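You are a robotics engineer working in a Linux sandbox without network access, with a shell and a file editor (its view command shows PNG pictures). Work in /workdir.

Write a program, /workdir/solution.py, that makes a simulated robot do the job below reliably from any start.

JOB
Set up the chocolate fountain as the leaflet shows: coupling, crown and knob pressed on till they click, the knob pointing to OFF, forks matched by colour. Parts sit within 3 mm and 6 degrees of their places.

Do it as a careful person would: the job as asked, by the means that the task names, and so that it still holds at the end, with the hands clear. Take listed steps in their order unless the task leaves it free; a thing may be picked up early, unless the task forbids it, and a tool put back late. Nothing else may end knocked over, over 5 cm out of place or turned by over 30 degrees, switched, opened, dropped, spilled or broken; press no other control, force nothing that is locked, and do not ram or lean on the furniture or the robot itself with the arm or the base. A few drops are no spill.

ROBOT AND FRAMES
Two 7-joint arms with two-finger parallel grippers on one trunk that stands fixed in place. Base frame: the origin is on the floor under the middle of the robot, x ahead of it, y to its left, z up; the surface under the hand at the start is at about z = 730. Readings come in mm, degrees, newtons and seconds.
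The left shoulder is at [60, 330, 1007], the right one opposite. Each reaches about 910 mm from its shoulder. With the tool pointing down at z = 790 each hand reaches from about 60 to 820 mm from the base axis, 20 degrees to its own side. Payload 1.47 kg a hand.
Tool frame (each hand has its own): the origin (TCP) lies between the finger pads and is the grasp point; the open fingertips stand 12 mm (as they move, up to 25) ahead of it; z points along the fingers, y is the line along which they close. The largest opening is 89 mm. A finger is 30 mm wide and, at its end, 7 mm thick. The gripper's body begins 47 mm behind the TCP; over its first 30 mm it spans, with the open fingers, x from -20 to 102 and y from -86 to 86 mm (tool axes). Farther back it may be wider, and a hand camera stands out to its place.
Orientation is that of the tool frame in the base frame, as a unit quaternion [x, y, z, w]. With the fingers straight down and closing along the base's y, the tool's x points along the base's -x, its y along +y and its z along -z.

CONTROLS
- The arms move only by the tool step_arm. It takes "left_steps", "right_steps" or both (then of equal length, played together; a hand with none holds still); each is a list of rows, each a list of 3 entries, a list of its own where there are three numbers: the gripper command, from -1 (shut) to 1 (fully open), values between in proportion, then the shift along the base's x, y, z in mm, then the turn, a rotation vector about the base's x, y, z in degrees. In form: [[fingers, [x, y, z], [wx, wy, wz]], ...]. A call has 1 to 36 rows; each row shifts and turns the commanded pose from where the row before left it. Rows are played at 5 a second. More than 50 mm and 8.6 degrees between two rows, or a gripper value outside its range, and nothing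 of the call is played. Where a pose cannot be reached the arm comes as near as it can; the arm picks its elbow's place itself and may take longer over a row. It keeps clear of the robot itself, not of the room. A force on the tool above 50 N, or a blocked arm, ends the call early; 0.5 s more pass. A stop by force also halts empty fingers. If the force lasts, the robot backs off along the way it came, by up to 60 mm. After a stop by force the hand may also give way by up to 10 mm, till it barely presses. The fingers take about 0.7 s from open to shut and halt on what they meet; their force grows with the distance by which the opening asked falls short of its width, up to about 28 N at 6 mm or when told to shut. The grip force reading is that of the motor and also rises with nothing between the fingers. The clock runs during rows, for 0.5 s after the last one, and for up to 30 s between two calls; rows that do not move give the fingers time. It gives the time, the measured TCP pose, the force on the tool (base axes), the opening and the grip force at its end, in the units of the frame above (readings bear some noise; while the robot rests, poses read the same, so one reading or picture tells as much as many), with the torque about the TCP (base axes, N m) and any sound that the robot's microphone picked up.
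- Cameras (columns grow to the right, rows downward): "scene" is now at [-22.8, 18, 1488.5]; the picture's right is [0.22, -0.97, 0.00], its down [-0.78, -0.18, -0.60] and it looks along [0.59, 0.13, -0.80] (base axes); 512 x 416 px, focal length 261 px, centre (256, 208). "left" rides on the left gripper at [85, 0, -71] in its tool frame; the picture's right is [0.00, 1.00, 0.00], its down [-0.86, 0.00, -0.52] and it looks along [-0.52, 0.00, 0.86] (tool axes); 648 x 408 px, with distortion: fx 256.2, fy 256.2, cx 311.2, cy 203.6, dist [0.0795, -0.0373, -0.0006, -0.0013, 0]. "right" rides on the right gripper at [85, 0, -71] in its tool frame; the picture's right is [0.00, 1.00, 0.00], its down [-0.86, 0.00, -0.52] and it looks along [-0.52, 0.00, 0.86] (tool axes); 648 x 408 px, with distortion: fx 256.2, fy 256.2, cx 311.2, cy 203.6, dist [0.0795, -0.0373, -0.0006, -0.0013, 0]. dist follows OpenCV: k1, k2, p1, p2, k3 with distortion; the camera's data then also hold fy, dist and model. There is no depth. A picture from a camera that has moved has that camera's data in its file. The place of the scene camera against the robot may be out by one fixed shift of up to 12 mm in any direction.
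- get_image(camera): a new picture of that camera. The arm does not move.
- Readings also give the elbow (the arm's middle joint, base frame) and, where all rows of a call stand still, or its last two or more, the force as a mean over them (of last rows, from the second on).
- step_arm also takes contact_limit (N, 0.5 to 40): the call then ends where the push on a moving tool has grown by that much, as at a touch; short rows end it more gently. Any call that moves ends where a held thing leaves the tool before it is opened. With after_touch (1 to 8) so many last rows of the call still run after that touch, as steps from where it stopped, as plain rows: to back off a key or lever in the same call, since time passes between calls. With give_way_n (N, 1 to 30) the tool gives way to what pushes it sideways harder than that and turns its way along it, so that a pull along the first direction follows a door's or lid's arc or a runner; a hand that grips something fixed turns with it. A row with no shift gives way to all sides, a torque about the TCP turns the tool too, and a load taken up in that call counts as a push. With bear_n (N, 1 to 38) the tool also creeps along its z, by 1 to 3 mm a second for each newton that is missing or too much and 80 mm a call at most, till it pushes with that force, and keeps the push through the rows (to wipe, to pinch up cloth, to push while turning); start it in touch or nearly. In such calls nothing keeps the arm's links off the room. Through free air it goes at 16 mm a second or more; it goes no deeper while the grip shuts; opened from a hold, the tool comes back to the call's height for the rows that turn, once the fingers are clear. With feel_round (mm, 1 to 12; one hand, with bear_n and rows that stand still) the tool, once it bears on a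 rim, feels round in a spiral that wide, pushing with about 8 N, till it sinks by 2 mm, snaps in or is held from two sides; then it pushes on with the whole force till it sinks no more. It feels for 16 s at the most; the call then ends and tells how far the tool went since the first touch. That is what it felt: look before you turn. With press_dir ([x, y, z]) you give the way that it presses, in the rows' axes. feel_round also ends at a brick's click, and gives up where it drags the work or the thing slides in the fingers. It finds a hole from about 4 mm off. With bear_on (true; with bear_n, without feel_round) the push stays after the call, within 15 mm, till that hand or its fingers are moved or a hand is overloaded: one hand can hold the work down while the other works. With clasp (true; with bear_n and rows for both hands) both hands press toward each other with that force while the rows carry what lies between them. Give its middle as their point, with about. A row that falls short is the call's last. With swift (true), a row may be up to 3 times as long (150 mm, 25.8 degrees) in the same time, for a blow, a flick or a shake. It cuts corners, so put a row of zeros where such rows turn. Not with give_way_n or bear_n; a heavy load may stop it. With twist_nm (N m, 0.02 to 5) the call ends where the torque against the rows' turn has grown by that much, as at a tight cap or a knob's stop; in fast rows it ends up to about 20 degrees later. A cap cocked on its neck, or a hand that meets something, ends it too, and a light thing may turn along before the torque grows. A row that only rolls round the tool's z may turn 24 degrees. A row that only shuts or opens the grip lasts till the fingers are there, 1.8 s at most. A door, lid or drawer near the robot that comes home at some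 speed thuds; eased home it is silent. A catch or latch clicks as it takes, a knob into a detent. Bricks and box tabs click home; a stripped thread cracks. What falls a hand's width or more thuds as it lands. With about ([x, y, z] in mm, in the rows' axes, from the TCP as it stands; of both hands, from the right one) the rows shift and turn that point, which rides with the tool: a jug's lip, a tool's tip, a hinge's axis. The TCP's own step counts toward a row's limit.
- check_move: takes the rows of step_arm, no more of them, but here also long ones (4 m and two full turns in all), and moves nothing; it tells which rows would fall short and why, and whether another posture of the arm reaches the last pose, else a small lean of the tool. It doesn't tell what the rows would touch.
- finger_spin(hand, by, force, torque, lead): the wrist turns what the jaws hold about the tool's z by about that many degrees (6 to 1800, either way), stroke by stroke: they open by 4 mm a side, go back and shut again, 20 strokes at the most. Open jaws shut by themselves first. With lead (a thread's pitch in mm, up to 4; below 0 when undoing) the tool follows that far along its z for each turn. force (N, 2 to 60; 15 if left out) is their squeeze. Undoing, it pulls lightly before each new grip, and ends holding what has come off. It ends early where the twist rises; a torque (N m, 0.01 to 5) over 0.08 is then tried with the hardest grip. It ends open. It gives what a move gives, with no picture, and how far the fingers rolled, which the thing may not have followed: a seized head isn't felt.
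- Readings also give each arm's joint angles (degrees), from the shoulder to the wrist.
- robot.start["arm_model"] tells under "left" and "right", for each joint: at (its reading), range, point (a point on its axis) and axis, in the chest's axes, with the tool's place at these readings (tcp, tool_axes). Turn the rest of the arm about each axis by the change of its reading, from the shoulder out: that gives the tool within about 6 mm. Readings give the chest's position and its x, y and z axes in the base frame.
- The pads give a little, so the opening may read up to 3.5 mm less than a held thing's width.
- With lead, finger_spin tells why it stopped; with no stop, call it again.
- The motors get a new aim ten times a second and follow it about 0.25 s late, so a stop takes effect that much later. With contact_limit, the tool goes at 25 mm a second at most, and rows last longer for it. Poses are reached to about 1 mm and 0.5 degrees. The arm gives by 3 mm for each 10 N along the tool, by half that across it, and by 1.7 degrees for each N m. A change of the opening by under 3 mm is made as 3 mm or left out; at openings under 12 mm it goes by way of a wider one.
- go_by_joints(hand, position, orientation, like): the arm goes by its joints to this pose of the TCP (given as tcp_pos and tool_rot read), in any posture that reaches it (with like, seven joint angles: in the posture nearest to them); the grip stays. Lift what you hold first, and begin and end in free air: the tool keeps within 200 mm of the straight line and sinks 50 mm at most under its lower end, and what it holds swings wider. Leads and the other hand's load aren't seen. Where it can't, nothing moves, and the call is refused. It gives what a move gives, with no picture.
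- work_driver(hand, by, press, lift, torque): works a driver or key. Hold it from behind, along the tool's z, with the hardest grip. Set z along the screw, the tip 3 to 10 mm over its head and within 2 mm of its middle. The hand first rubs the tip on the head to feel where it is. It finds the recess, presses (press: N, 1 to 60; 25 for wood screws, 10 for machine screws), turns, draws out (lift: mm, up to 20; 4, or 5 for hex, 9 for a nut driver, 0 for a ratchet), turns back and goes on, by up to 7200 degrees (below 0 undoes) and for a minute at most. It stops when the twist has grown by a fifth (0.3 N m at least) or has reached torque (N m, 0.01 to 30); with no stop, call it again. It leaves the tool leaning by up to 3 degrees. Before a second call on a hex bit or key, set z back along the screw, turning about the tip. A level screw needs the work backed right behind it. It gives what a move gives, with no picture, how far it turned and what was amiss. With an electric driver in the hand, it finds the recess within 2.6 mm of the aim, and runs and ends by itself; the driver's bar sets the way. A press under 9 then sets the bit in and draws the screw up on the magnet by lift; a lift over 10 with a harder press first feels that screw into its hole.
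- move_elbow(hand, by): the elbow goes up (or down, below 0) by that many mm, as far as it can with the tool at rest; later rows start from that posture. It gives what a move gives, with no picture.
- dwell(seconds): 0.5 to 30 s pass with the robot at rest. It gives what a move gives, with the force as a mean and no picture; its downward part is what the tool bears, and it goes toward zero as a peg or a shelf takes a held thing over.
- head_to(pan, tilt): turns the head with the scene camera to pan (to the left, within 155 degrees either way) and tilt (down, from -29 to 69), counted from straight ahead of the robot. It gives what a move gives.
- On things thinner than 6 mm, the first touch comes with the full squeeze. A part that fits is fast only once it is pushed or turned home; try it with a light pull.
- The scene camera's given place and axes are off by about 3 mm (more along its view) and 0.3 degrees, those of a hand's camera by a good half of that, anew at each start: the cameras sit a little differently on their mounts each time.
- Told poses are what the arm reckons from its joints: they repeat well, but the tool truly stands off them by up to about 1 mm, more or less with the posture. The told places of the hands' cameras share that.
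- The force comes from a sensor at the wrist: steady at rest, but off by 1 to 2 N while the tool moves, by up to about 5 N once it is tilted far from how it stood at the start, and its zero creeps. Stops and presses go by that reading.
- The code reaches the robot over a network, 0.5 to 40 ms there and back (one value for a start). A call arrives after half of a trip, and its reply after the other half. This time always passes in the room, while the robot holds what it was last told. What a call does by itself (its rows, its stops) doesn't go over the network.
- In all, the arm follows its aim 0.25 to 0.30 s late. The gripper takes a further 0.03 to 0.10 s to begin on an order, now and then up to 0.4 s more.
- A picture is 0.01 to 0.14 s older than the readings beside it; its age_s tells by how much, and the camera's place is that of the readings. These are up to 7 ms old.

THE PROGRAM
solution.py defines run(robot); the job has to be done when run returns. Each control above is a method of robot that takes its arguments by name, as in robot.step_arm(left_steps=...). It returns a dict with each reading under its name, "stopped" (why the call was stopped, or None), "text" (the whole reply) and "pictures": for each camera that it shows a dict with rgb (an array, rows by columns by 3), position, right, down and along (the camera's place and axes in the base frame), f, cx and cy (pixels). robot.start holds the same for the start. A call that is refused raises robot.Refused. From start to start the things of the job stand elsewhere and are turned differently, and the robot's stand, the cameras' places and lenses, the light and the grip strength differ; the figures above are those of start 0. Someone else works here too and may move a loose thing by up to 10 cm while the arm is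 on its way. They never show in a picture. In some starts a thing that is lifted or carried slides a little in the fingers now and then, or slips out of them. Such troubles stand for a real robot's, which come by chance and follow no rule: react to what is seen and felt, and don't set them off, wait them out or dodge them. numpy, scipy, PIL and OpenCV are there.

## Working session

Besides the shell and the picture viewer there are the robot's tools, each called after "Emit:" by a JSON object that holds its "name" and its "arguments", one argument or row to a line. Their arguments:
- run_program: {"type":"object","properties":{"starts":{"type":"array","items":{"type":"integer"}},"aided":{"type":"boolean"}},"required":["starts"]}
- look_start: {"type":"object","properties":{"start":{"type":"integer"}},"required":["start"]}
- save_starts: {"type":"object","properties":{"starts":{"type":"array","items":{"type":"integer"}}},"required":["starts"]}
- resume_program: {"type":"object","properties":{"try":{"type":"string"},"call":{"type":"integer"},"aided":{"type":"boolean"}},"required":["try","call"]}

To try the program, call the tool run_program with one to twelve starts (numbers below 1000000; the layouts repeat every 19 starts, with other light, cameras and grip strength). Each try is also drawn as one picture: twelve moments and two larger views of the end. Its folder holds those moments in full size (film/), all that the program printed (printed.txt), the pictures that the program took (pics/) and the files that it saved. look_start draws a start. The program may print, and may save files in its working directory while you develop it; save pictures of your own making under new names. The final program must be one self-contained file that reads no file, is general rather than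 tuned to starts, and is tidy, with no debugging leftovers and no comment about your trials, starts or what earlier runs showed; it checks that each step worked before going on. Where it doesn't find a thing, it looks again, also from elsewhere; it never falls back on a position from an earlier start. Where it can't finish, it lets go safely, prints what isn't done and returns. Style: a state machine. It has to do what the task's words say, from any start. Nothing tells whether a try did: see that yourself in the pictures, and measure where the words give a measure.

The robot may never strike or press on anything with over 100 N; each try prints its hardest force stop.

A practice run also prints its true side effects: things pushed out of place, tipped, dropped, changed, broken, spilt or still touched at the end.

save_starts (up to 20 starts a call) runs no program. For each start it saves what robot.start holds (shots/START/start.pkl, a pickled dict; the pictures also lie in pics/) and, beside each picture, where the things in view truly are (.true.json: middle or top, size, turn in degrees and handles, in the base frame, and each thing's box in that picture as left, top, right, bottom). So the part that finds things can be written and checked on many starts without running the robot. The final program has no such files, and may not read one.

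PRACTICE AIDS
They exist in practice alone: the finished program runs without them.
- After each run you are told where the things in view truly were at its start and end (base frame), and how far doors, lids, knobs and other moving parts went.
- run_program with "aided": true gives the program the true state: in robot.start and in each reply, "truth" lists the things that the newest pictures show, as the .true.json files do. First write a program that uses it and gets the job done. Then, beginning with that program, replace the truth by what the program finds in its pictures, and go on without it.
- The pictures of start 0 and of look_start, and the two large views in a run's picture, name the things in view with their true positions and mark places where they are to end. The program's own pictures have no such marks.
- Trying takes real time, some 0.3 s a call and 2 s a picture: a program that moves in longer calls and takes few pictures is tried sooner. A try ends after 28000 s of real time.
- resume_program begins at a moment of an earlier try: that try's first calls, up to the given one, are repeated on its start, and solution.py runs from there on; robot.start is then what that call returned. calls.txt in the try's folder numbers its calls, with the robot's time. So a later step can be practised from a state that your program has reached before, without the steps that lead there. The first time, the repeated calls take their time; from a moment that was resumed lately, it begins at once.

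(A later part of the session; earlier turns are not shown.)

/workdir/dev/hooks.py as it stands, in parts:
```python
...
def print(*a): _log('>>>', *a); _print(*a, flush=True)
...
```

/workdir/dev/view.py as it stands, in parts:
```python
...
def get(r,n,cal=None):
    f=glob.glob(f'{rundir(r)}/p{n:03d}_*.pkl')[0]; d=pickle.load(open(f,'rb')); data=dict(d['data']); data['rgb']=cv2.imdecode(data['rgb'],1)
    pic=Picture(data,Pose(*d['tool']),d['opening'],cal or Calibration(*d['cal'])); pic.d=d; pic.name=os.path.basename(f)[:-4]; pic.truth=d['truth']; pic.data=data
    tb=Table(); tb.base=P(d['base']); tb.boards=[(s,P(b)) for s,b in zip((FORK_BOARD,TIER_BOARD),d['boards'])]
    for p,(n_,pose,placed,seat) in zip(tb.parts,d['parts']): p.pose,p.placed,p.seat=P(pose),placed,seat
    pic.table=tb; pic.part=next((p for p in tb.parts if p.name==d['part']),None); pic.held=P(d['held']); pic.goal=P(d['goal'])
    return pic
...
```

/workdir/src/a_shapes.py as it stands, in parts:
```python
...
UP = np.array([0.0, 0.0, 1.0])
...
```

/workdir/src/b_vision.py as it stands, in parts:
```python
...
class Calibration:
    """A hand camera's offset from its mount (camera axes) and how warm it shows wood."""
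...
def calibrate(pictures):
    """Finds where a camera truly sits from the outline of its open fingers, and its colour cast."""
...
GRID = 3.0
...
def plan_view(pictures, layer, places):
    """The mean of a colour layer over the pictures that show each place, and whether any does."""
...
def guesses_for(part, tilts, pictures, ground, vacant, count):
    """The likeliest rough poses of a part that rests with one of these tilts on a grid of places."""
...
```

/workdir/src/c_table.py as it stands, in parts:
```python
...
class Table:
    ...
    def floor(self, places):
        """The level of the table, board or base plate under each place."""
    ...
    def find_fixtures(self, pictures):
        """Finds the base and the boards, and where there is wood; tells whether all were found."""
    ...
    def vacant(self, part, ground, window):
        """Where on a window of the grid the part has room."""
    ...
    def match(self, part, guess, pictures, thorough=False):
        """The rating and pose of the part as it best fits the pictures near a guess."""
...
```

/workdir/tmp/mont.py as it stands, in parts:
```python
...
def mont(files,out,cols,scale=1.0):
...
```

```bash
cd /workdir; grep -v "contact_limit" runs/013_start12/log.txt | cut -c1-260 | head -90
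```

```text
SURVEY knob [#0 p0 0s real 0s]
   base[593.5 157.6 731. ] -4.6 err[2.1 0.4] [array([553. , 471.4]), array([ 552.4, -144.6])] [Calibration(shift=array([ 1.1, -1.2,  0.4]), warmth=np.float32(0.52557284)), Calibration(shift=array([-0.4, -0.4,  0. ]), warmth=np.float32(0.41400766))]
   knob [385 -82 744] t21; coupling [398  13 741] t92; basin [577 416 760] t0; auger [ 552 -239  796] t0; tower [740 224 794] t175; large tier [638 -89 754] t0; middle tier [505 -79 753] t0; small tier [ 452 -306  749] t9; crown [ 540 -165  749] t0; raspberrie
FIND knob [#31 p12 41s real 365s]
   match knob 0.67
   [383.8 -82.7 744.5] t22.1 err[1.8 0.3 0.5] tt25 plan left c2.0 lean20 az-19>-62 short0.0
PICK knob [#37 p14 79s real 406s]
>>> knob: the left arm can't get there
FIND knob [#40 p14 91s real 422s]
>>> knob: the left arm can't get there
FIND knob [#43 p14 95s real 427s]
   match knob 0.65
   [383.9 -82.7 744.1] t18.1 err[1.9 0.3 0.1] tt25 plan left c2.4 lean20 az17>-33 short0.0
PICK knob [#47 p16 101s real 439s]
   REFUSED go_by_joints it found no way there; nothing moved
>>> knob: the left arm can't get there
FIND knob [#51 p16 108s real 450s]
   match knob 0.64
   [384.1 -82.8 744.4] t20.3 err[2.1 0.2 0.4] tt25 plan left c2.7 lean37 az-47>-81 short0.0
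PICK knob [#55 p18 115s real 461s]
>>> knob: the left arm can't get there
FIND knob [#58 p18 122s real 469s]
   match knob 0.66
   [384.1 -82.6 744.8] t22.2 err[2.1 0.4 0.8] tt25 plan left c4.0 lean-10 az-14>-62 short0.0
PICK knob [#62 p20 129s real 481s]
    check_move every row is in reach
   [384.2 -82.5 744.1] t22.5 err[2.2 0.5 0.1] tt25 open 28.4 held [ 8.3  0.  22.2] [-10.2  -0.3 -56.4]
CARRY knob [#69 p21 140s real 496s]
   aim held [ 7.6 -0.2 22.5] [-11.2  -0.2 -56.2] [482.4 200.  790.6] t1.1 err[ 0.4  1.  -0.4] tt2 base[591.9 157.8 729.7] -4.4 err[0.4 0.5]
   aim held [ 7.3 -0.2 22.7] [-11.5  -0.2 -56.1] [498.4 165.4 781.4] t0.4 err[ 0.4  1.4 -0.6] tt1 base[591.5 158.  729.7] -4.4 err[0.  0.7]
SEAT knob [#74 p23 146s real 509s]
   left 1.1
CHECK knob [#80 p23 157s real 525s]
   on_seat 0.64 off[ 0.4 -0.   1.1] t0.3
   goal [499.2 165.3 759. ] t0.0 err[1.2 0.3 0. ] tt0 clicked True State.FIND [([750.0, 768.0], -95.0)]
FIND coupling [#83 p24 162s real 532s]
   match coupling 0.56
   [396.9  12.4 740. ] t91.7 err[0.9 0.4 0. ] tt90 plan left c9.9 lean80 az-89>41 short0.0
PICK coupling [#87 p26 167s real 541s]
    check_move every row is in reach
   [396.5  13.7 739. ] t90.9 err[ 0.5  1.7 -1. ] tt90 open 20.8 held [-6.1  0.  20.3] [ 56.4   0.  -10. ]
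CARRY coupling [#94 p27 177s real 555s]
   aim held [-6.2  0.3 19.9] [ 56.1   0.  -11.6] [564.5 135.6 835.3] t1.8 err[ 1.5  1.6 -1.7] tt0 base[591.6 158.  730.3] -4.6 err[0.1 0.8]
   aim held [-6.2  0.1 20.1] [ 56.    0.1 -12. ] [592.2 158.4 827.8] t0.3 err[ 1.2  2.4 -1.2] tt2 base[591.7 158.3 730.5] -4.6 err[0.2 1.1]
SEAT coupling [#99 p29 186s real 575s]
   left 2.4
CHECK coupling [#105 p29 199s real 603s]
   on_seat 0.60 off[-0.  -0.1 -0.4] t2.2
   goal [591.9 157.7 804.3] t0.0 err[0.9 0.7 0.3] tt0 clicked True State.FIND [([790.0, 818.0], -140.0)]
FIND basin [#107 p30 202s real 609s]
   match basin 0.59
   [576.8 415.8 760. ] t0.0 err[0.8 0.8 1. ] tt0 plan left c2.3 lean10 az-45>-50 short0.0
PICK basin [#111 p32 207s real 620s]
    check_move every row is in reach
   [576.6 415.7 759.8] t0.0 err[0.6 0.7 0.8] tt0 open 58.9 held [-7.9  0.  11.7] [  9.8   0.2 -56.5]
CARRY basin [#120 p33 223s real 645s]
   aim held [-8.4 -0.  11.4] [  9.8   0.3 -56.5] [524.4 235.2 858.6] t0.2 err[0.4 0.2 0.6] tt0 base[592.3 157.6 730.4] -4.5 err[0.9 0.4]
   aim held [-8.4  0.  11.3] [  9.8   0.4 -56.5] [592.7 158.3 849.8] t0.2 err[0.7 0.3 0.8] tt0 base[592.1 157.1 730.1] -4.4 err[ 0.7 -0.1]
SEAT basin [#127 p35 231s real 661s]
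   left 0.7
CHECK basin [#131 p35 240s real 676s]
   on_seat 0.60 off[-0.2 -0.7  0.3] t0.4
   goal [592.4 157.7 809.8] t0.0 err[1.4 1.7 0.8] tt0 clicked False State.FIND [([790.0, 829.0], -96.0)]
FIND auger [#133 p36 242s real 680s]
   match auger 0.55
   [ 551.4 -239.3  796. ] t0.0 err[ 1.4  0.7 -0. ] tt0 plan left c0.4 lean30 az-30>-34 short0.0
PICK auger [#137 p38 247s real 689s]
    check_move every row is in reach
   [ 551.5 -239.3  796.5] t0.4 err[1.5 0.7 0.5] tt0 open 22.4 held [-11.5   0.   25.9] [ 29.    0.1 -49.4]
CARRY auger [#144 p39 257s real 700s]
   aim held [-11.2  -0.2  26.1] [ 28.8   0.1 -49.6] [563.4 178.7 894.7] t0.1 err[1.4 0.7 0.7] tt1 base[592.5 158.  730.7] -4.5 err[1.1 0.7]
   aim held [-11.2   0.2  26.1] [ 28.8   0.1 -49.5] [592.5 157.5 886.3] t0.4 err[0.5 0.5 0.3] tt0 base[592.2 157.6 730.5] -4.5 err[0.8 0.4]
SEAT auger [#150 p41 266s real 714s]
   left -0.3
CHECK auger [#154 p41 274s real 725s]
   on_seat 0.57 off[-0.3  0.3  0.3] t0.7
   goal [592.4 157.4 860.5] t0.0 err[1.4 0.4 0.5] tt0 clicked False State.FIND [([804.0, 916.0], -95.0)]
FIND tower [#156 p42 275s real 728s]
   match tower 0.12
FIND tower [#160 p44 279s real 739s]
   match tower 0.14
FIND tower [#164 p46 286s real 752s]
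   match tower 0.13
FIND tower [#168 p48 292s real 767s]
   match tower 0.16
>>> tower: no grasp leads to its place
FIND tower [#175 p50 331s real 837s]
   match tower 0.16
>>> tower: no grasp leads to its place
FIND tower [#180 p52 364s real 901s]
```

View /workdir/runs/013_start14/film.png

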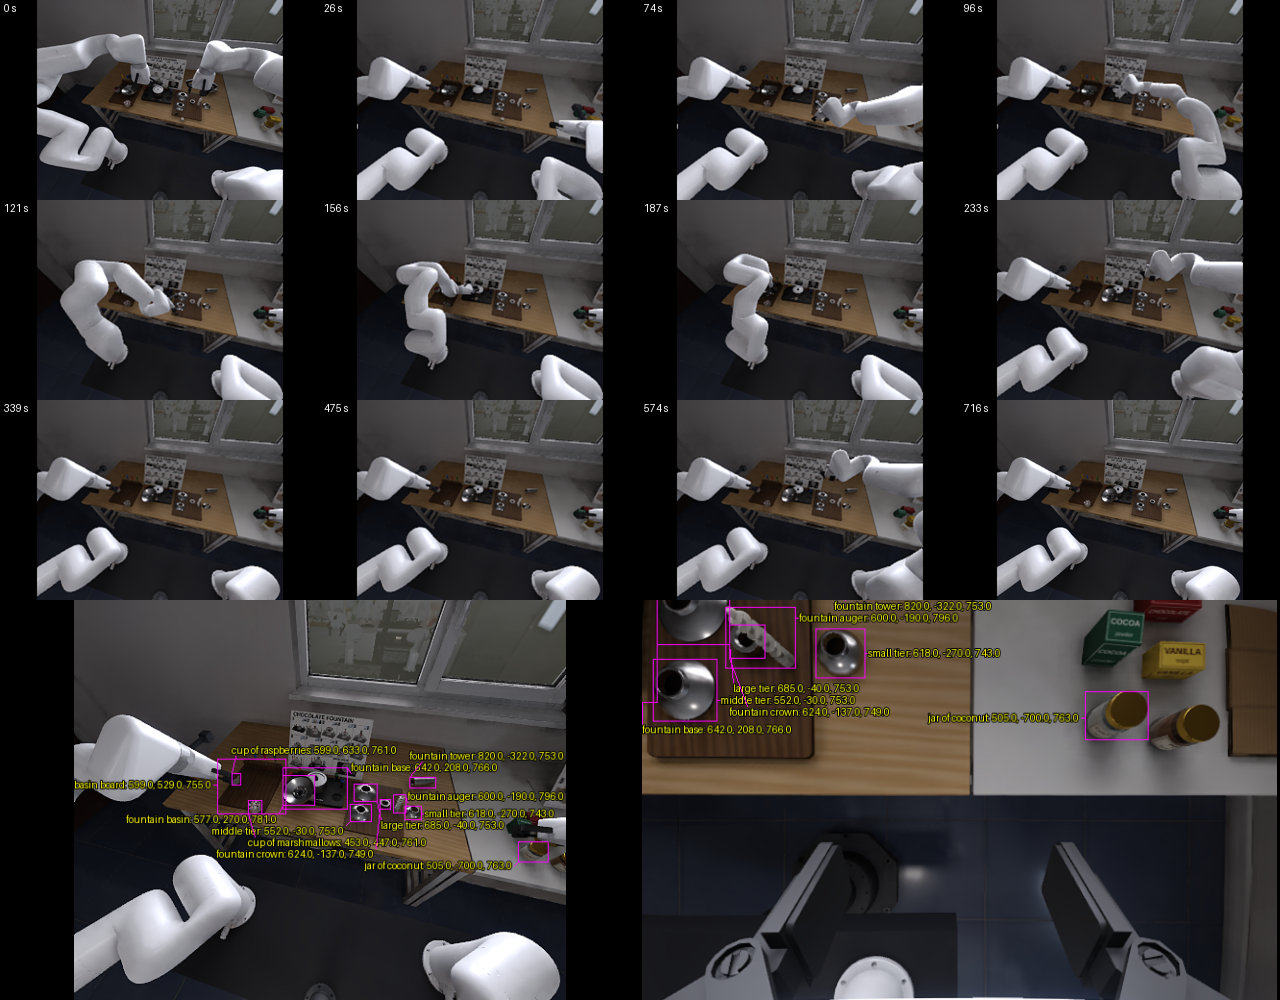

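```bash
cd /workdir; sed -n 1,200p runs/013_start12/moves.txt | awk '{n=substr($1,2)+0} n>=28 && n<=66' | cut -c1-250; for s in 3 4 7; do grep -B8 -A3 "can't get" runs/013_start$s/log.txt | cut -c1-220; done
```

```text
   #29 38s step r  p[ 283.2  -59.5 1014.9] F[0.5 1.  0.7] o88.8 j[20, -49, 39, 150, 5, 52, 50] 
   #31 41s step r  p[ 344.3 -445.5 1055.3] F[0.1 1.  0.7] o88.8 j[6, -67, -27, 156, -22, 58, -5] 
   #32 72s step l  p[ 344.1  444.3 1056. ] F[-0.1 -0.2  0.4] o88.8 j[25, -78, -35, 154, -40, 69, 11] 
   #33 73s go_b l  p[ 343.8  446.  1055.4] F[-0.1  0.   0.3] o88.8 j[40, -88, -38, 152, -52, 81, 21] 
   #34 78s step l  p[397.8 -26.1 813.1] F[ 0.1 -0.2  0.6] o88.8 j[148, -38, -110, 137, -100, 21, 67] 
   #36 79s step l  p[327.4 -80.7 813.9] F[0.  0.  0.2] o88.8 j[159, -37, -107, 138, -101, 29, 79] 
   #38 84s step l  p[ 343.3  445.6 1055.6] F[-0.1 -0.4  0.2] o88.8 j[46, -93, -37, 152, -56, 87, 25] 
   #39 90s go_b l  p[ 343.7  445.9 1055.2] F[0.  0.  0.5] o88.8 j[-153, 79, 144, 154, -42, 70, 13] 
   #40 91s step l  p[ 343.8  444.9 1095.1] F[-0.2  0.   0.3] o88.8 j[-150, 76, 148, 147, -39, 74, 13] 
   #41 93s step l  p[ 343.8  446.4 1056.1] F[ 0.  -0.1  0.1] o88.8 j[-152, 80, 144, 154, -43, 71, 13] 
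   #42 94s go_b l  p[ 343.8  446.1 1056. ] F[-0.1 -0.3  0.3] o88.8 j[-150, 81, 144, 153, -44, 72, 14] 
   #43 95s step l  p[ 343.7  445.4 1095.9] F[-0.3 -0.4  0.2] o88.8 j[-148, 78, 148, 147, -40, 76, 14] 
   #44 100s step l  p[423.4 -40.3 814. ] F[0.1 0.  0. ] o88.8 j[-29, 41, 63, 134, -51, 12, -11] 
   #46 101s step l  p[334.7 -52.3 813.3] F[0.  0.1 0.3] o88.8 j[-20, 26, 59, 145, -53, -2, 3] 
   #48 106s step l  p[ 342.9  445.5 1055.5] F[-0.2 -0.3  0.3] o88.8 j[-148, 83, 143, 153, -46, 74, 16] 
   #50 107s go_b l  p[ 344.3  445.2 1055.3] F[-0.4  0.   0.1] o88.8 j[-147, 83, 143, 153, -47, 74, 17] 
   #51 108s step l  p[ 343.7  445.3 1095.8] F[-0.1 -0.1  0.4] o88.8 j[-145, 80, 147, 146, -43, 78, 17] 
   #52 114s step l  p[423.9 -40.5 813.1] F[0.  0.1 0.2] o88.8 j[-31, 46, 66, 132, -60, 16, -4] 
   #54 115s step l  p[333.1 -52.1 813.7] F[-0.3  0.3  0.2] o88.8 j[-25, 32, 63, 143, -69, 4, 14] 
   #56 120s step l  p[ 344.7  445.5 1055.1] F[-0.2 -0.1  0.2] o88.8 j[-146, 83, 143, 153, -48, 75, 17] 
   #57 121s go_b l  p[ 343.8  445.2 1055. ] F[ 0.2 -0.2  0.3] o88.8 j[-145, 84, 143, 153, -48, 76, 18] 
   #58 122s step l  p[ 343.6  445.3 1095.2] F[-0.1 -0.2  0.1] o88.8 j[-142, 81, 147, 146, -44, 80, 18] 
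   #59 128s step l  p[423.7 -39.4 813.6] F[0.  0.6 0.1] o88.8 j[-34, 50, 69, 131, -67, 20, -1] 
   #61 129s step l  p[334.5 -53.2 813.2] F[0.4 0.8 0.3] o88.8 j[-29, 38, 67, 141, -79, 10, 22] 
   #63 133s step l  p[370.  -84.8 796.6] F[-0.3 -0.1 -0.1] o88.8 j[6, 36, 55, 118, -56, 51, 82] 
   #66 136s step l  p[370.6 -84.5 790.8] F[0.1 0.1 0.5] o41.2 j[7, 36, 54, 118, -58, 50, 83] 
   aim held [-9.3  0.1 23.6] [ 19.3  -0.2 -54. ] [544.3 175.4 779.5] t0.2 err[ 1.3  0.4 -2.5] tt1 base[599.2  58.  730.3] -3.8 err[0.8 0.5]
SEAT raspberries [#304 p71 508s real 1079s]
   #306 512s step l {'contact_limit': 4.0} p[546.3 174.4 783.7] F[-0.2  0.   0.1] o54.3 j[148, -28, -135, 131, -60, 17, 44] ['stopped in row 13 (left hand): TOUCH']
   left 0.3
CHECK raspberries [#308 p71 514s real 1092s]
   on_seat 0.78 off[-0.2  0.4 -0.3] t0.3
   goal [545.5 174.3 758.3] t0.2 err[ 1.5 -0.7 -1.7] tt0 clicked False State.FIND [([739.0, 782.0], -28.0)]
FIND marshmallows [#310 p72 516s real 1095s]
>>> marshmallows: the right arm can't get there
FIND marshmallows [#315 p72 528s real 1111s]
   match marshmallows 0.59
   [367.8 326.9 747.9] t2.4 err[ 0.8 -1.1 -3.1] tt0 plan right c1.1 lean30 az30>26 short0.0
   left 0.1
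CHECK raspberries [#320 p74 562s real 1150s]
   on_seat 0.76 off[ 0.  -0.9 -0. ] t0.4
   goal [417.5 269.2 757.3] t0.2 err[ 0.5  0.2 -2.7] tt0 clicked False State.FIND [([739.0, 782.0], 153.0)]
FIND marshmallows [#322 p75 564s real 1156s]
   match marshmallows 0.51
   [335.  541.4 755.2] t22.2 err[ 1.   0.4 -3.8] tt23 plan left c5.5 lean45 az-69>4 short0.0
PICK marshmallows [#326 p77 571s real 1170s]
>>> marshmallows: the left arm can't get there
FIND marshmallows [#327 p77 574s real 1172s]
   match marshmallows 0.53
   [335.4 541.3 755.5] t22.3 err[ 1.4  0.3 -3.5] tt23 plan left c6.0 lean-10 az30>-71 short0.0
   aim held [-11.8  -0.2  28.7] [ 20.1   0.1 -53.6] [580.   68.8 944.9] t0.0 err[-0.   0.8 -0.1] tt1 base[580.1  68.8 730.6] 4.4 err[-0.3  0.1]
SEAT small tier [#268 p64 470s real 964s]
   #270 478s step l {'contact_limit': 4.0} p[582.3  68.2 927.8] F[-0.9 -0.9  0.6] o40.5 j[-18, 17, 46, 115, -11, 34, -8] ['stopped in row 29 (left hand): TOUCH']
   left -0.3
CHECK small tier [#272 p64 480s real 985s]
   on_seat 0.57 off[ 0.7  0.5 -0.3] t0.8
   goal [580.7  68.8 897.2] t0.2 err[-0.3 -0.2  1.2] tt0 clicked False State.FIND [([883.0, 909.0], 163.0)]
FIND crown [#274 p65 482s real 989s]
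>>> crown: the right arm can't get there
FIND crown [#279 p65 490s real 999s]
   match crown 0.69
   [ 576.6 -286.8  749. ] t0.0 err[0.6 0.2 0. ] tt0 plan right c1.6 lean30 az30>34 short0.0
```

```bash
cd /workdir; for s in 3 4 5 6 7 12 13 14; do sed -n 3p runs/013_start$s/log.txt; done; grep -A22 "^FIND tower" runs/013_start6/log.txt | grep -v contact_l | head -40 | cut -c1-200; grep -B12 -A12 "has moved" runs/013_start7/log.txt | cut -c1-200
```

```text
   knob [ 350 -244  739] t0; coupling [ 347 -154  742] t95; basin [564 358 760] t0; auger [ 550 -339  796] t0; tower [ 369 -366  792] t0; large tier [ 635 -189  753] t0; middle tier [ 502 -179  755] t2; small tier [ 564 -427  743] t0; crown [ 582 -288  749] t0; raspberries [457 489 759] t0; marshmallows [368 328 748] t0; green fork [680 303 802] t2; blue fork [681 415 801] t2; yellow fork [681 471 801] t2; red fork [681 359 801] t2
   knob [ 339 -133  745] t27; coupling [324 -37 740] t92; basin [512 441 760] t0; auger [ 502 -240  796] t0; tower [ 424 -309  792] t0; large tier [587 -90 753] t0; middle tier [454 -80 753] t0; small tier [ 394 -218  753] t0; crown [ 490 -165  749] t0; raspberries [527 636 748] t0; marshmallows [332 542 749] t0; green fork [630 387 801] t3; blue fork [630 499 801] t3; yellow fork [629 555 801] t3; red fork [629 443 801] t2
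   knob [ 521 -198  749] t0; coupling [ 466 -170  740] t90; basin [605 321 760] t0; auger [ 651 -339  796] t0; tower [ 721 -332  802] t0; large tier [ 736 -189  753] t0; middle tier [ 603 -179  753] t0; small tier [ 510 -399  748] t9; crown [ 639 -264  749] t0; raspberries [472 483 753] t15; marshmallows [583 482 759] t0; green fork [779 297 801] t3; blue fork [777 409 801] t2; yellow fork [777 466 801] t3; red fork [778 353 801] t2
   knob [ 414 -249  749] t0; coupling [ 419 -169  751] t89; basin [513 418 760] t0; auger [ 549 -338  796] t0; tower [423 424 764] t94; large tier [ 634 -189  753] t0; middle tier [ 501 -180  753] t0; small tier [ 397 -369  747] t7; crown [ 537 -263  749] t0; raspberries [646 528 748] t0; marshmallows [373 332 753] t13; green fork [680 288 801] t3; blue fork [679 400 801] t2; yellow fork [678 456 801] t2; red fork [679 344 800] t3
   knob [ 429 -224  749] t0; coupling [ 371 -179  741] t90; basin [564 356 760] t0; auger [ 550 -339  796] t0; tower [ 608 -357  802] t0; large tier [ 635 -189  753] t0; middle tier [ 502 -179  753] t0; small tier [ 381 -330  750] t11; crown [ 576 -286  749] t0; raspberries [404 393 758] t0; marshmallows [555 515 753] t15; green fork [682 290 801] t3; blue fork [679 402 801] t2; yellow fork [677 459 801] t2; red fork [680 346 801] t3
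   knob [385 -82 744] t21; coupling [398  13 741] t92; basin [577 416 760] t0; auger [ 552 -239  796] t0; tower [740 224 794] t175; large tier [638 -89 754] t0; middle tier [505 -79 753] t0; small tier [ 452 -306  749] t9; crown [ 540 -165  749] t0; raspberries [619 629 748] t0; marshmallows [447 383 758] t0; green fork [681 387 801] t3; blue fork [681 500 801] t3; yellow fork [680 556 801] t2; red fork [681 444 801] t3
   knob [ 430 -211  739] t0; coupling [ 458 -166  750] t92; basin [612 340 760] t0; auger [ 601 -338  796] t0; tower [ 653 -434  792] t0; large tier [ 685 -188  753] t0; middle tier [ 553 -178  753] t0; small tier [ 518 -424  743] t0; crown [ 513 -307  749] t0; raspberries [646 487 759] t0; marshmallows [416 434 749] t0; green fork [726 287 801] t1; blue fork [727 398 801] t0; yellow fork [727 454 801] t0; red fork [726 343 800] t1
   knob [425 -63 739] t0; coupling [461 -11 750] t90; basin [613 498 759] t0; auger [ 601 -190  796] t0; tower [ 821 -321  753] t96; large tier [686 -39 753] t0; middle tier [554 -29 753] t0; small tier [ 619 -270  743] t0; crown [ 625 -137  749] t0; raspberries [600 631 758] t0; marshmallows [454 446 759] t0; green fork [729 443 801] t2; blue fork [728 557 800] t0; yellow fork [727 613 800] t0; red fork [730 500 800] t3
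FIND tower [#136 p36 234s real 691s]
   match tower 0.00
>>> tower: it isn't where it was
SEARCH tower [#141 p38 242s real 702s]
   [585.1 234.5 793. ] t177.8 err[-162.9  582.5   -0. ] tt0
FIND tower [#147 p40 253s real 717s]
   match tower 0.12
FIND tower [#151 p42 260s real 729s]
   match tower 0.09
>>> tower: it isn't where it was
SEARCH tower [#156 p44 270s real 744s]
   None
SURVEY tower [#160 p46 274s real 755s]
   base[592.7  63.1 731.1] -0.1 err[-1.8  0.2] [array([550.1, 372. ]), array([ 549.2, -243.5])] [Calibration(shift=array([-0.3, -1.4,  0. ]), warmth=np.float32(0.46627486)), Calibration(shift=array([ 
   tower [ 748 -346  792] t0; large tier [ 634 -189  753] t0; middle tier [ 501 -180  753] t0; small tier [ 397 -369  747] t7; crown [ 537 -263  749] t0; raspberries [646 528 748] t0; marshmallows [37
FIND tower [#194 p58 318s real 827s]
   match tower 0.62
   [ 747.8 -347.   792.3] t0.0 err[-0.2  1.  -0.7] tt0 plan right c0.6 lean30 az15>15 short0.0
PICK tower [#198 p60 327s real 838s]
    check_move every row is in reach
   [ 748.2 -346.1  792.6] t0.0 err[ 0.2  1.9 -0.4] tt0 open 37.2 held [-20.3   0.   37.7] [ 28.5  -0.3 -49.7]
CARRY tower [#207 p61 344s real 862s]
   aim held [-20.4   0.2  37.6] [ 28.6  -0.4 -49.7] [545.2  49.6 999.5] t0.3 err[-0.8  0.6 -0.5] tt0 base[593.   63.4 731. ] -0.1 err[-1.4  0.4]
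   aim held [-20.2   0.1  37.7] [ 28.5  -0.4 -49.7] [592.9  63.5 992.3] t0.6 err[-1.1  0.5  0.3] tt0 base[593.   63.6 731.1] -0.2 err[-1.4  0.6]
SEAT tower [#213 p63 353s real 885s]
   left -0.9
CHECK tower [#219 p63 375s real 925s]
   on_seat 0.51 off[ 0.5 -2.  -0.1] t1.6
   goal [593.6  63.8 858.4] t0.2 err[-1.4  1.8  1.4] tt0 clicked False State.FIND [([795.0, 920.0], -43.0)]
FIND large tier [#221 p64 377s real 929s]
   match large tier 0.73
   [ 635.  -189.5  752.8] t0.0 err[ 0.   0.5 -0.2] tt0 plan left c4.4 lean52 az-30>-30 short0.0
PICK large tier [#228 p66 390s real 949s]
    check_move every row is in reach
   #49 94s step l {'contact_limit': 4.0} p[486.7  62.  786.5] F[-1.3 -1.7  0.9] o28.9 j[10, 20, 19, 145, -6, -13, -8] ['stopped in row 12 (left hand): TOUCH']
   left 1.7
   #50 96s step l {'contact_limit': 14} p[486.6  61.5 786.5] F[-0.5 -1.2 -0.1] o28.9 j[13, 20, 16, 145, -5, -13, -9] ['stopped in row 8 (left hand): TOUCH']
   #51 99s step l {'contact_limit': 22} p[487.1  61.8 783.9] F[-0.4 -1.7 -0.3] o28.9 j[12, 20, 17, 145, -5, -15, -9] ['heard: snap', 'stopped in row 12 (left hand): TOUCH']
CHECK knob [#53 p17 101s real 310s]
   on_seat 0.71 off[0.2 0.  0.5] t0.7
   goal [487.6  61.9 759.5] t0.1 err[ 0.6 -0.1  0.5] tt0 clicked True State.FIND [([750.0, 768.0], -85.0)]
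FIND coupling [#55 p18 103s real 314s]
   match coupling 0.63
   [ 371.2 -179.6  739.7] t90.0 err[ 0.2  0.4 -0.3] tt90 plan left c9.4 lean70 az-9>-26 short4.5
PICK coupling [#59 p20 107s real 322s]
    check_move every row is in reach
>>> coupling: it has moved
FIND coupling [#63 p21 112s real 330s]
   match coupling 0.00
FIND coupling [#67 p23 116s real 342s]
   match coupling 0.57
   [353.  -86.  740.7] t86.6 err[-0.   1.  -0.3] tt86 plan right c8.6 lean70 az99>34 short4.5
PICK coupling [#73 p25 134s real 368s]
    check_move every row is in reach
   #78 141s step r {'contact_limit': 6} p[352.6 -83.  759.5] F[-0.2 -0.1  0. ] o32.9 j[44, 14, 1, 138, -21, 39, -37] 
   [352.9 -86.6 740.1] t85.9 err[-0.1  0.4 -0.9] tt86 open 20.7 held [ 1.8 -0.  19.5] [ 53.9   0.4 -19.6]
CARRY coupling [#80 p26 144s real 383s]
   aim held [ 1.5 -0.2 18.7] [ 53.9   0.3 -19.6] [549.7  48.9 836.8] t0.2 err[-0.3 -0.1 -0.2] tt1 base[579.4  69.  730.7] 4.2 err[-1.   0.3]
   aim held [ 1.4 -0.1 18.6] [ 53.8   0.3 -19.6] [579.6  69.4 828.7] t0.2 err[-0.4  0.4 -0.3] tt1 base[579.4  68.9 730.5] 4.1 err[-1.1  0.3]
```

```bash
cd /workdir/dev; ls ../runs/013_start12/ | head -30; python3 view.py 13_12 p 2 7 8 9 10 13_6:8 13_6:9 13_14:9 13_14:10
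```

```text
calls.txt
film
film.png
log.txt
moves.txt
p001_knob_survey.pkl
p002_knob_survey.pkl
p003_knob_survey.pkl
p004_knob_survey.pkl
p005_knob_survey.pkl
p006_knob_survey.pkl
p007_knob_survey.pkl
p008_knob_survey.pkl
p009_knob_survey.pkl
p010_knob_survey.pkl
p011_knob_survey.pkl
p012_knob_survey.pkl
p013_knob_find.pkl
p014_knob_find.pkl
p015_knob_find.pkl
p016_knob_find.pkl
p017_knob_find.pkl
p018_knob_find.pkl
p019_knob_find.pkl
p020_knob_find.pkl
p021_knob_pick.pkl
p022_knob_carry.pkl
p023_knob_carry.pkl
p024_knob_check.pkl
p025_coupli_find.pkl
```

View /workdir/tmp/a.png

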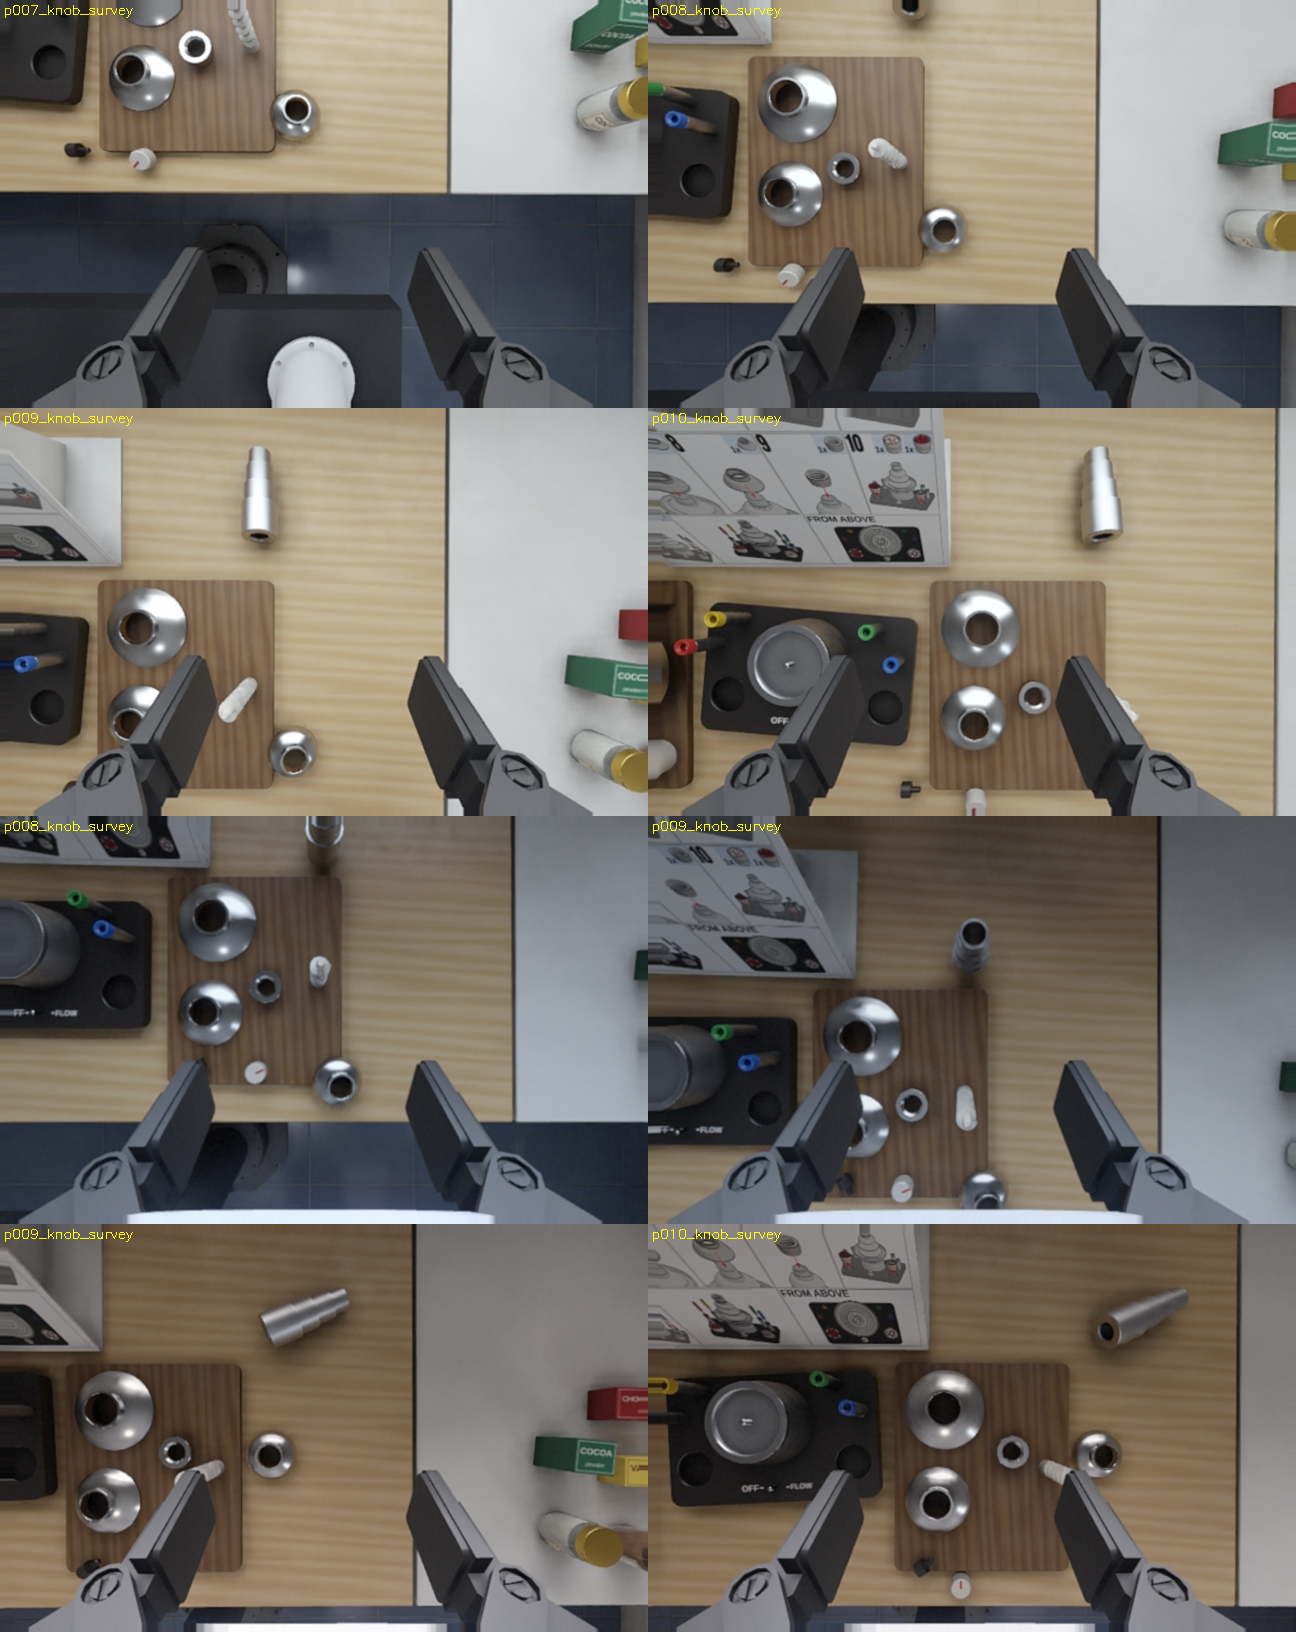

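```bash
cd /workdir/dev; cat > t1.py <<'EOF'
from view import *
for r,true in (('13_12',(825,-257)),('13_6',(748,-348))):
    ps=[get(r,n) for n in range(1,13)]; tb=get(r,13).table
    cal={p.d['side']:p.d['cal'] for p in (get(r,n) for n in range(13,60))}
    ps=[get(r,n,Calibration(*cal[get(r,n).d['side']])) if get(r,n).d['side'] in cal else get(r,n,calibrate(ps[6:])) for n in range(1,13)]
    t0=time.time(); tb.find_fixtures(ps); print('fix',time.time()-t0)
    part=tb.parts[4]; part.pose=None
    i,j=((np.array(true)-tb.AREA[0])/GRID).astype(int)
    ground=tb.grid.copy(); ground[...,2]=tb.floor(ground); vac=tb.vacant(part,ground,(slice(None),slice(None)))
    print('wood',tb.wood[i,j],'vacant',vac[i,j])
    cv2.imwrite(f'../tmp/w{r}.png',np.dstack([vac*255,tb.wood*255,plan_view(ps,'wood',tb.grid+5*UP)[0]*255]).astype(np.uint8)[::-1,::-1])
    for tilts in ([0],part.shape.lying_tilts,[180]):
        t0=time.time(); gs=guesses_for(part,tilts,ps,ground,vac,8); print(tilts,time.time()-t0)
        for g in gs: m=tb.match(part,g,ps); print('  ',g(part.shape.middle),round(m[0],2),m[1](part.shape.middle))
mont([cv2.imread(f'../tmp/w{r}.png') for r in ('13_12','13_6')],'../tmp/a.png',2,1)
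EOF
OMP_NUM_THREADS=1 timeout 550 python3 t1.py
```

```text
fix 14.45039415359497
wood True vacant True
[0] 2.3343710899353027
   [738.  210.  792.5] 0.23 [741.08 210.92 794.08]
   [756.  195.  792.5] 0.15 [755.18 196.48 792.46]
   [744.  240.  792.5] 0.17 [744.52 241.8  792.6 ]
   [786.  222.  792.5] 0.14 [786.87 220.51 792.47]
   [765.  213.  792.5] 0.14 [764.39 212.84 792.45]
   [759.  174.  792.5] 0.13 [759.23 175.97 792.49]
   [783.  195.  792.5] 0.14 [783.46 194.55 792.59]
   [774.  240.  792.5] 0.13 [773.37 241.86 792.35]
[np.float32(90.0), np.float32(95.90614)] 55.827903032302856
   [765.   228.   753.27] 0.19 [760.06 231.97 757.06]
   [765.   234.   753.27] 0.14 [760.75 234.97 755.99]
   [768.   171.   753.27] 0.14 [767.76 174.34 755.74]
   [801. 231. 755.] 0.15 [799.38 230.61 754.84]
   [762. 192. 755.] 0.18 [755.82 192.76 755.42]
   [765. 201. 755.] 0.12 [765.7  201.55 754.34]
   [744.   174.   753.27] 0.19 [745.43 175.12 752.78]
   [804.   165.   753.27] 0.16 [804.36 166.28 753.15]
[180] 2.547024965286255
   [741.  201.  792.5] 0.23 [741.05 199.46 793.1 ]
   [741.  222.  792.5] 0.23 [739.97 224.18 793.57]
   [759.  234.  792.5] 0.15 [758.21 231.54 793.65]
   [744.  168.  792.5] 0.17 [743.14 167.71 792.58]
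   [765.  165.  792.5] 0.15 [764.18 165.28 792.93]
   [786.  231.  792.5] 0.13 [784.96 230.59 792.44]
   [732.  240.  792.5] 0.16 [735.6  239.22 792.51]
   [759.  213.  792.5] 0.15 [754.89 212.64 792.49]
fix 14.514700651168823
wood True vacant True
[0] 2.7292702198028564
   [354.  372.  792.5] 0.12 [355.33 372.98 792.51]
   [708.  117.  792.5] 0.12 [704.57 117.76 792.46]
   [708.  168.  792.5] 0.12 [706.38 169.1  792.44]
   [705.  144.  792.5] 0.12 [702.42 146.   793.36]
   [714.  189.  792.5] 0.13 [712.83 189.81 792.53]
   [705.   48.  792.5] 0.11 [703.84  48.22 792.47]
   [ 747.  -345.   792.5] 0.53 [ 747.87 -345.47  792.09]
   [438.  411.  802.5] 0.14 [437.27 412.31 802.44]
[np.float32(90.0), np.float32(95.90614)] 75.907790184021
   [423. 426. 765.] 0.16 [423.16 424.24 763.55]
   [444. 387. 765.] 0.15 [445.7  386.31 764.13]
   [438.   411.   763.27] 0.14 [437.82 411.5  764.52]
   [711.  90. 755.] 0.1 [713.5   92.19 756.81]
   [444. 456. 765.] 0.14 [444.21 457.09 769.23]
   [447.   456.   763.27] 0.12 [443.43 453.81 764.99]
   [462.   474.   763.27] 0.16 [463.89 472.35 754.88]
   [600. 408. 765.] 0.14 [604.39 405.68 766.81]
[180] 2.911904811859131
   [354.  381.  792.5] 0.14 [353.25 376.41 793.64]
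   [687.  144.  792.5] 0.07 [688.2  146.34 812.49]
   [708.  132.  792.5] 0.12 [707.02 132.85 792.58]
   [705.   39.  792.5] 0.12 [708.51  43.64 793.71]
   [ 462.  -126.   802.5] 0.12 [ 459.36 -128.05  792.54]
   [ 585.  -132.   802.5] 0.16 [ 583.97 -127.89  802.61]
   [687.  120.  792.5] 0.09 [685.01 121.37 793.25]
   [ 543.  -132.   802.5] 0.16 [ 545.5  -128.84  792.56]
```

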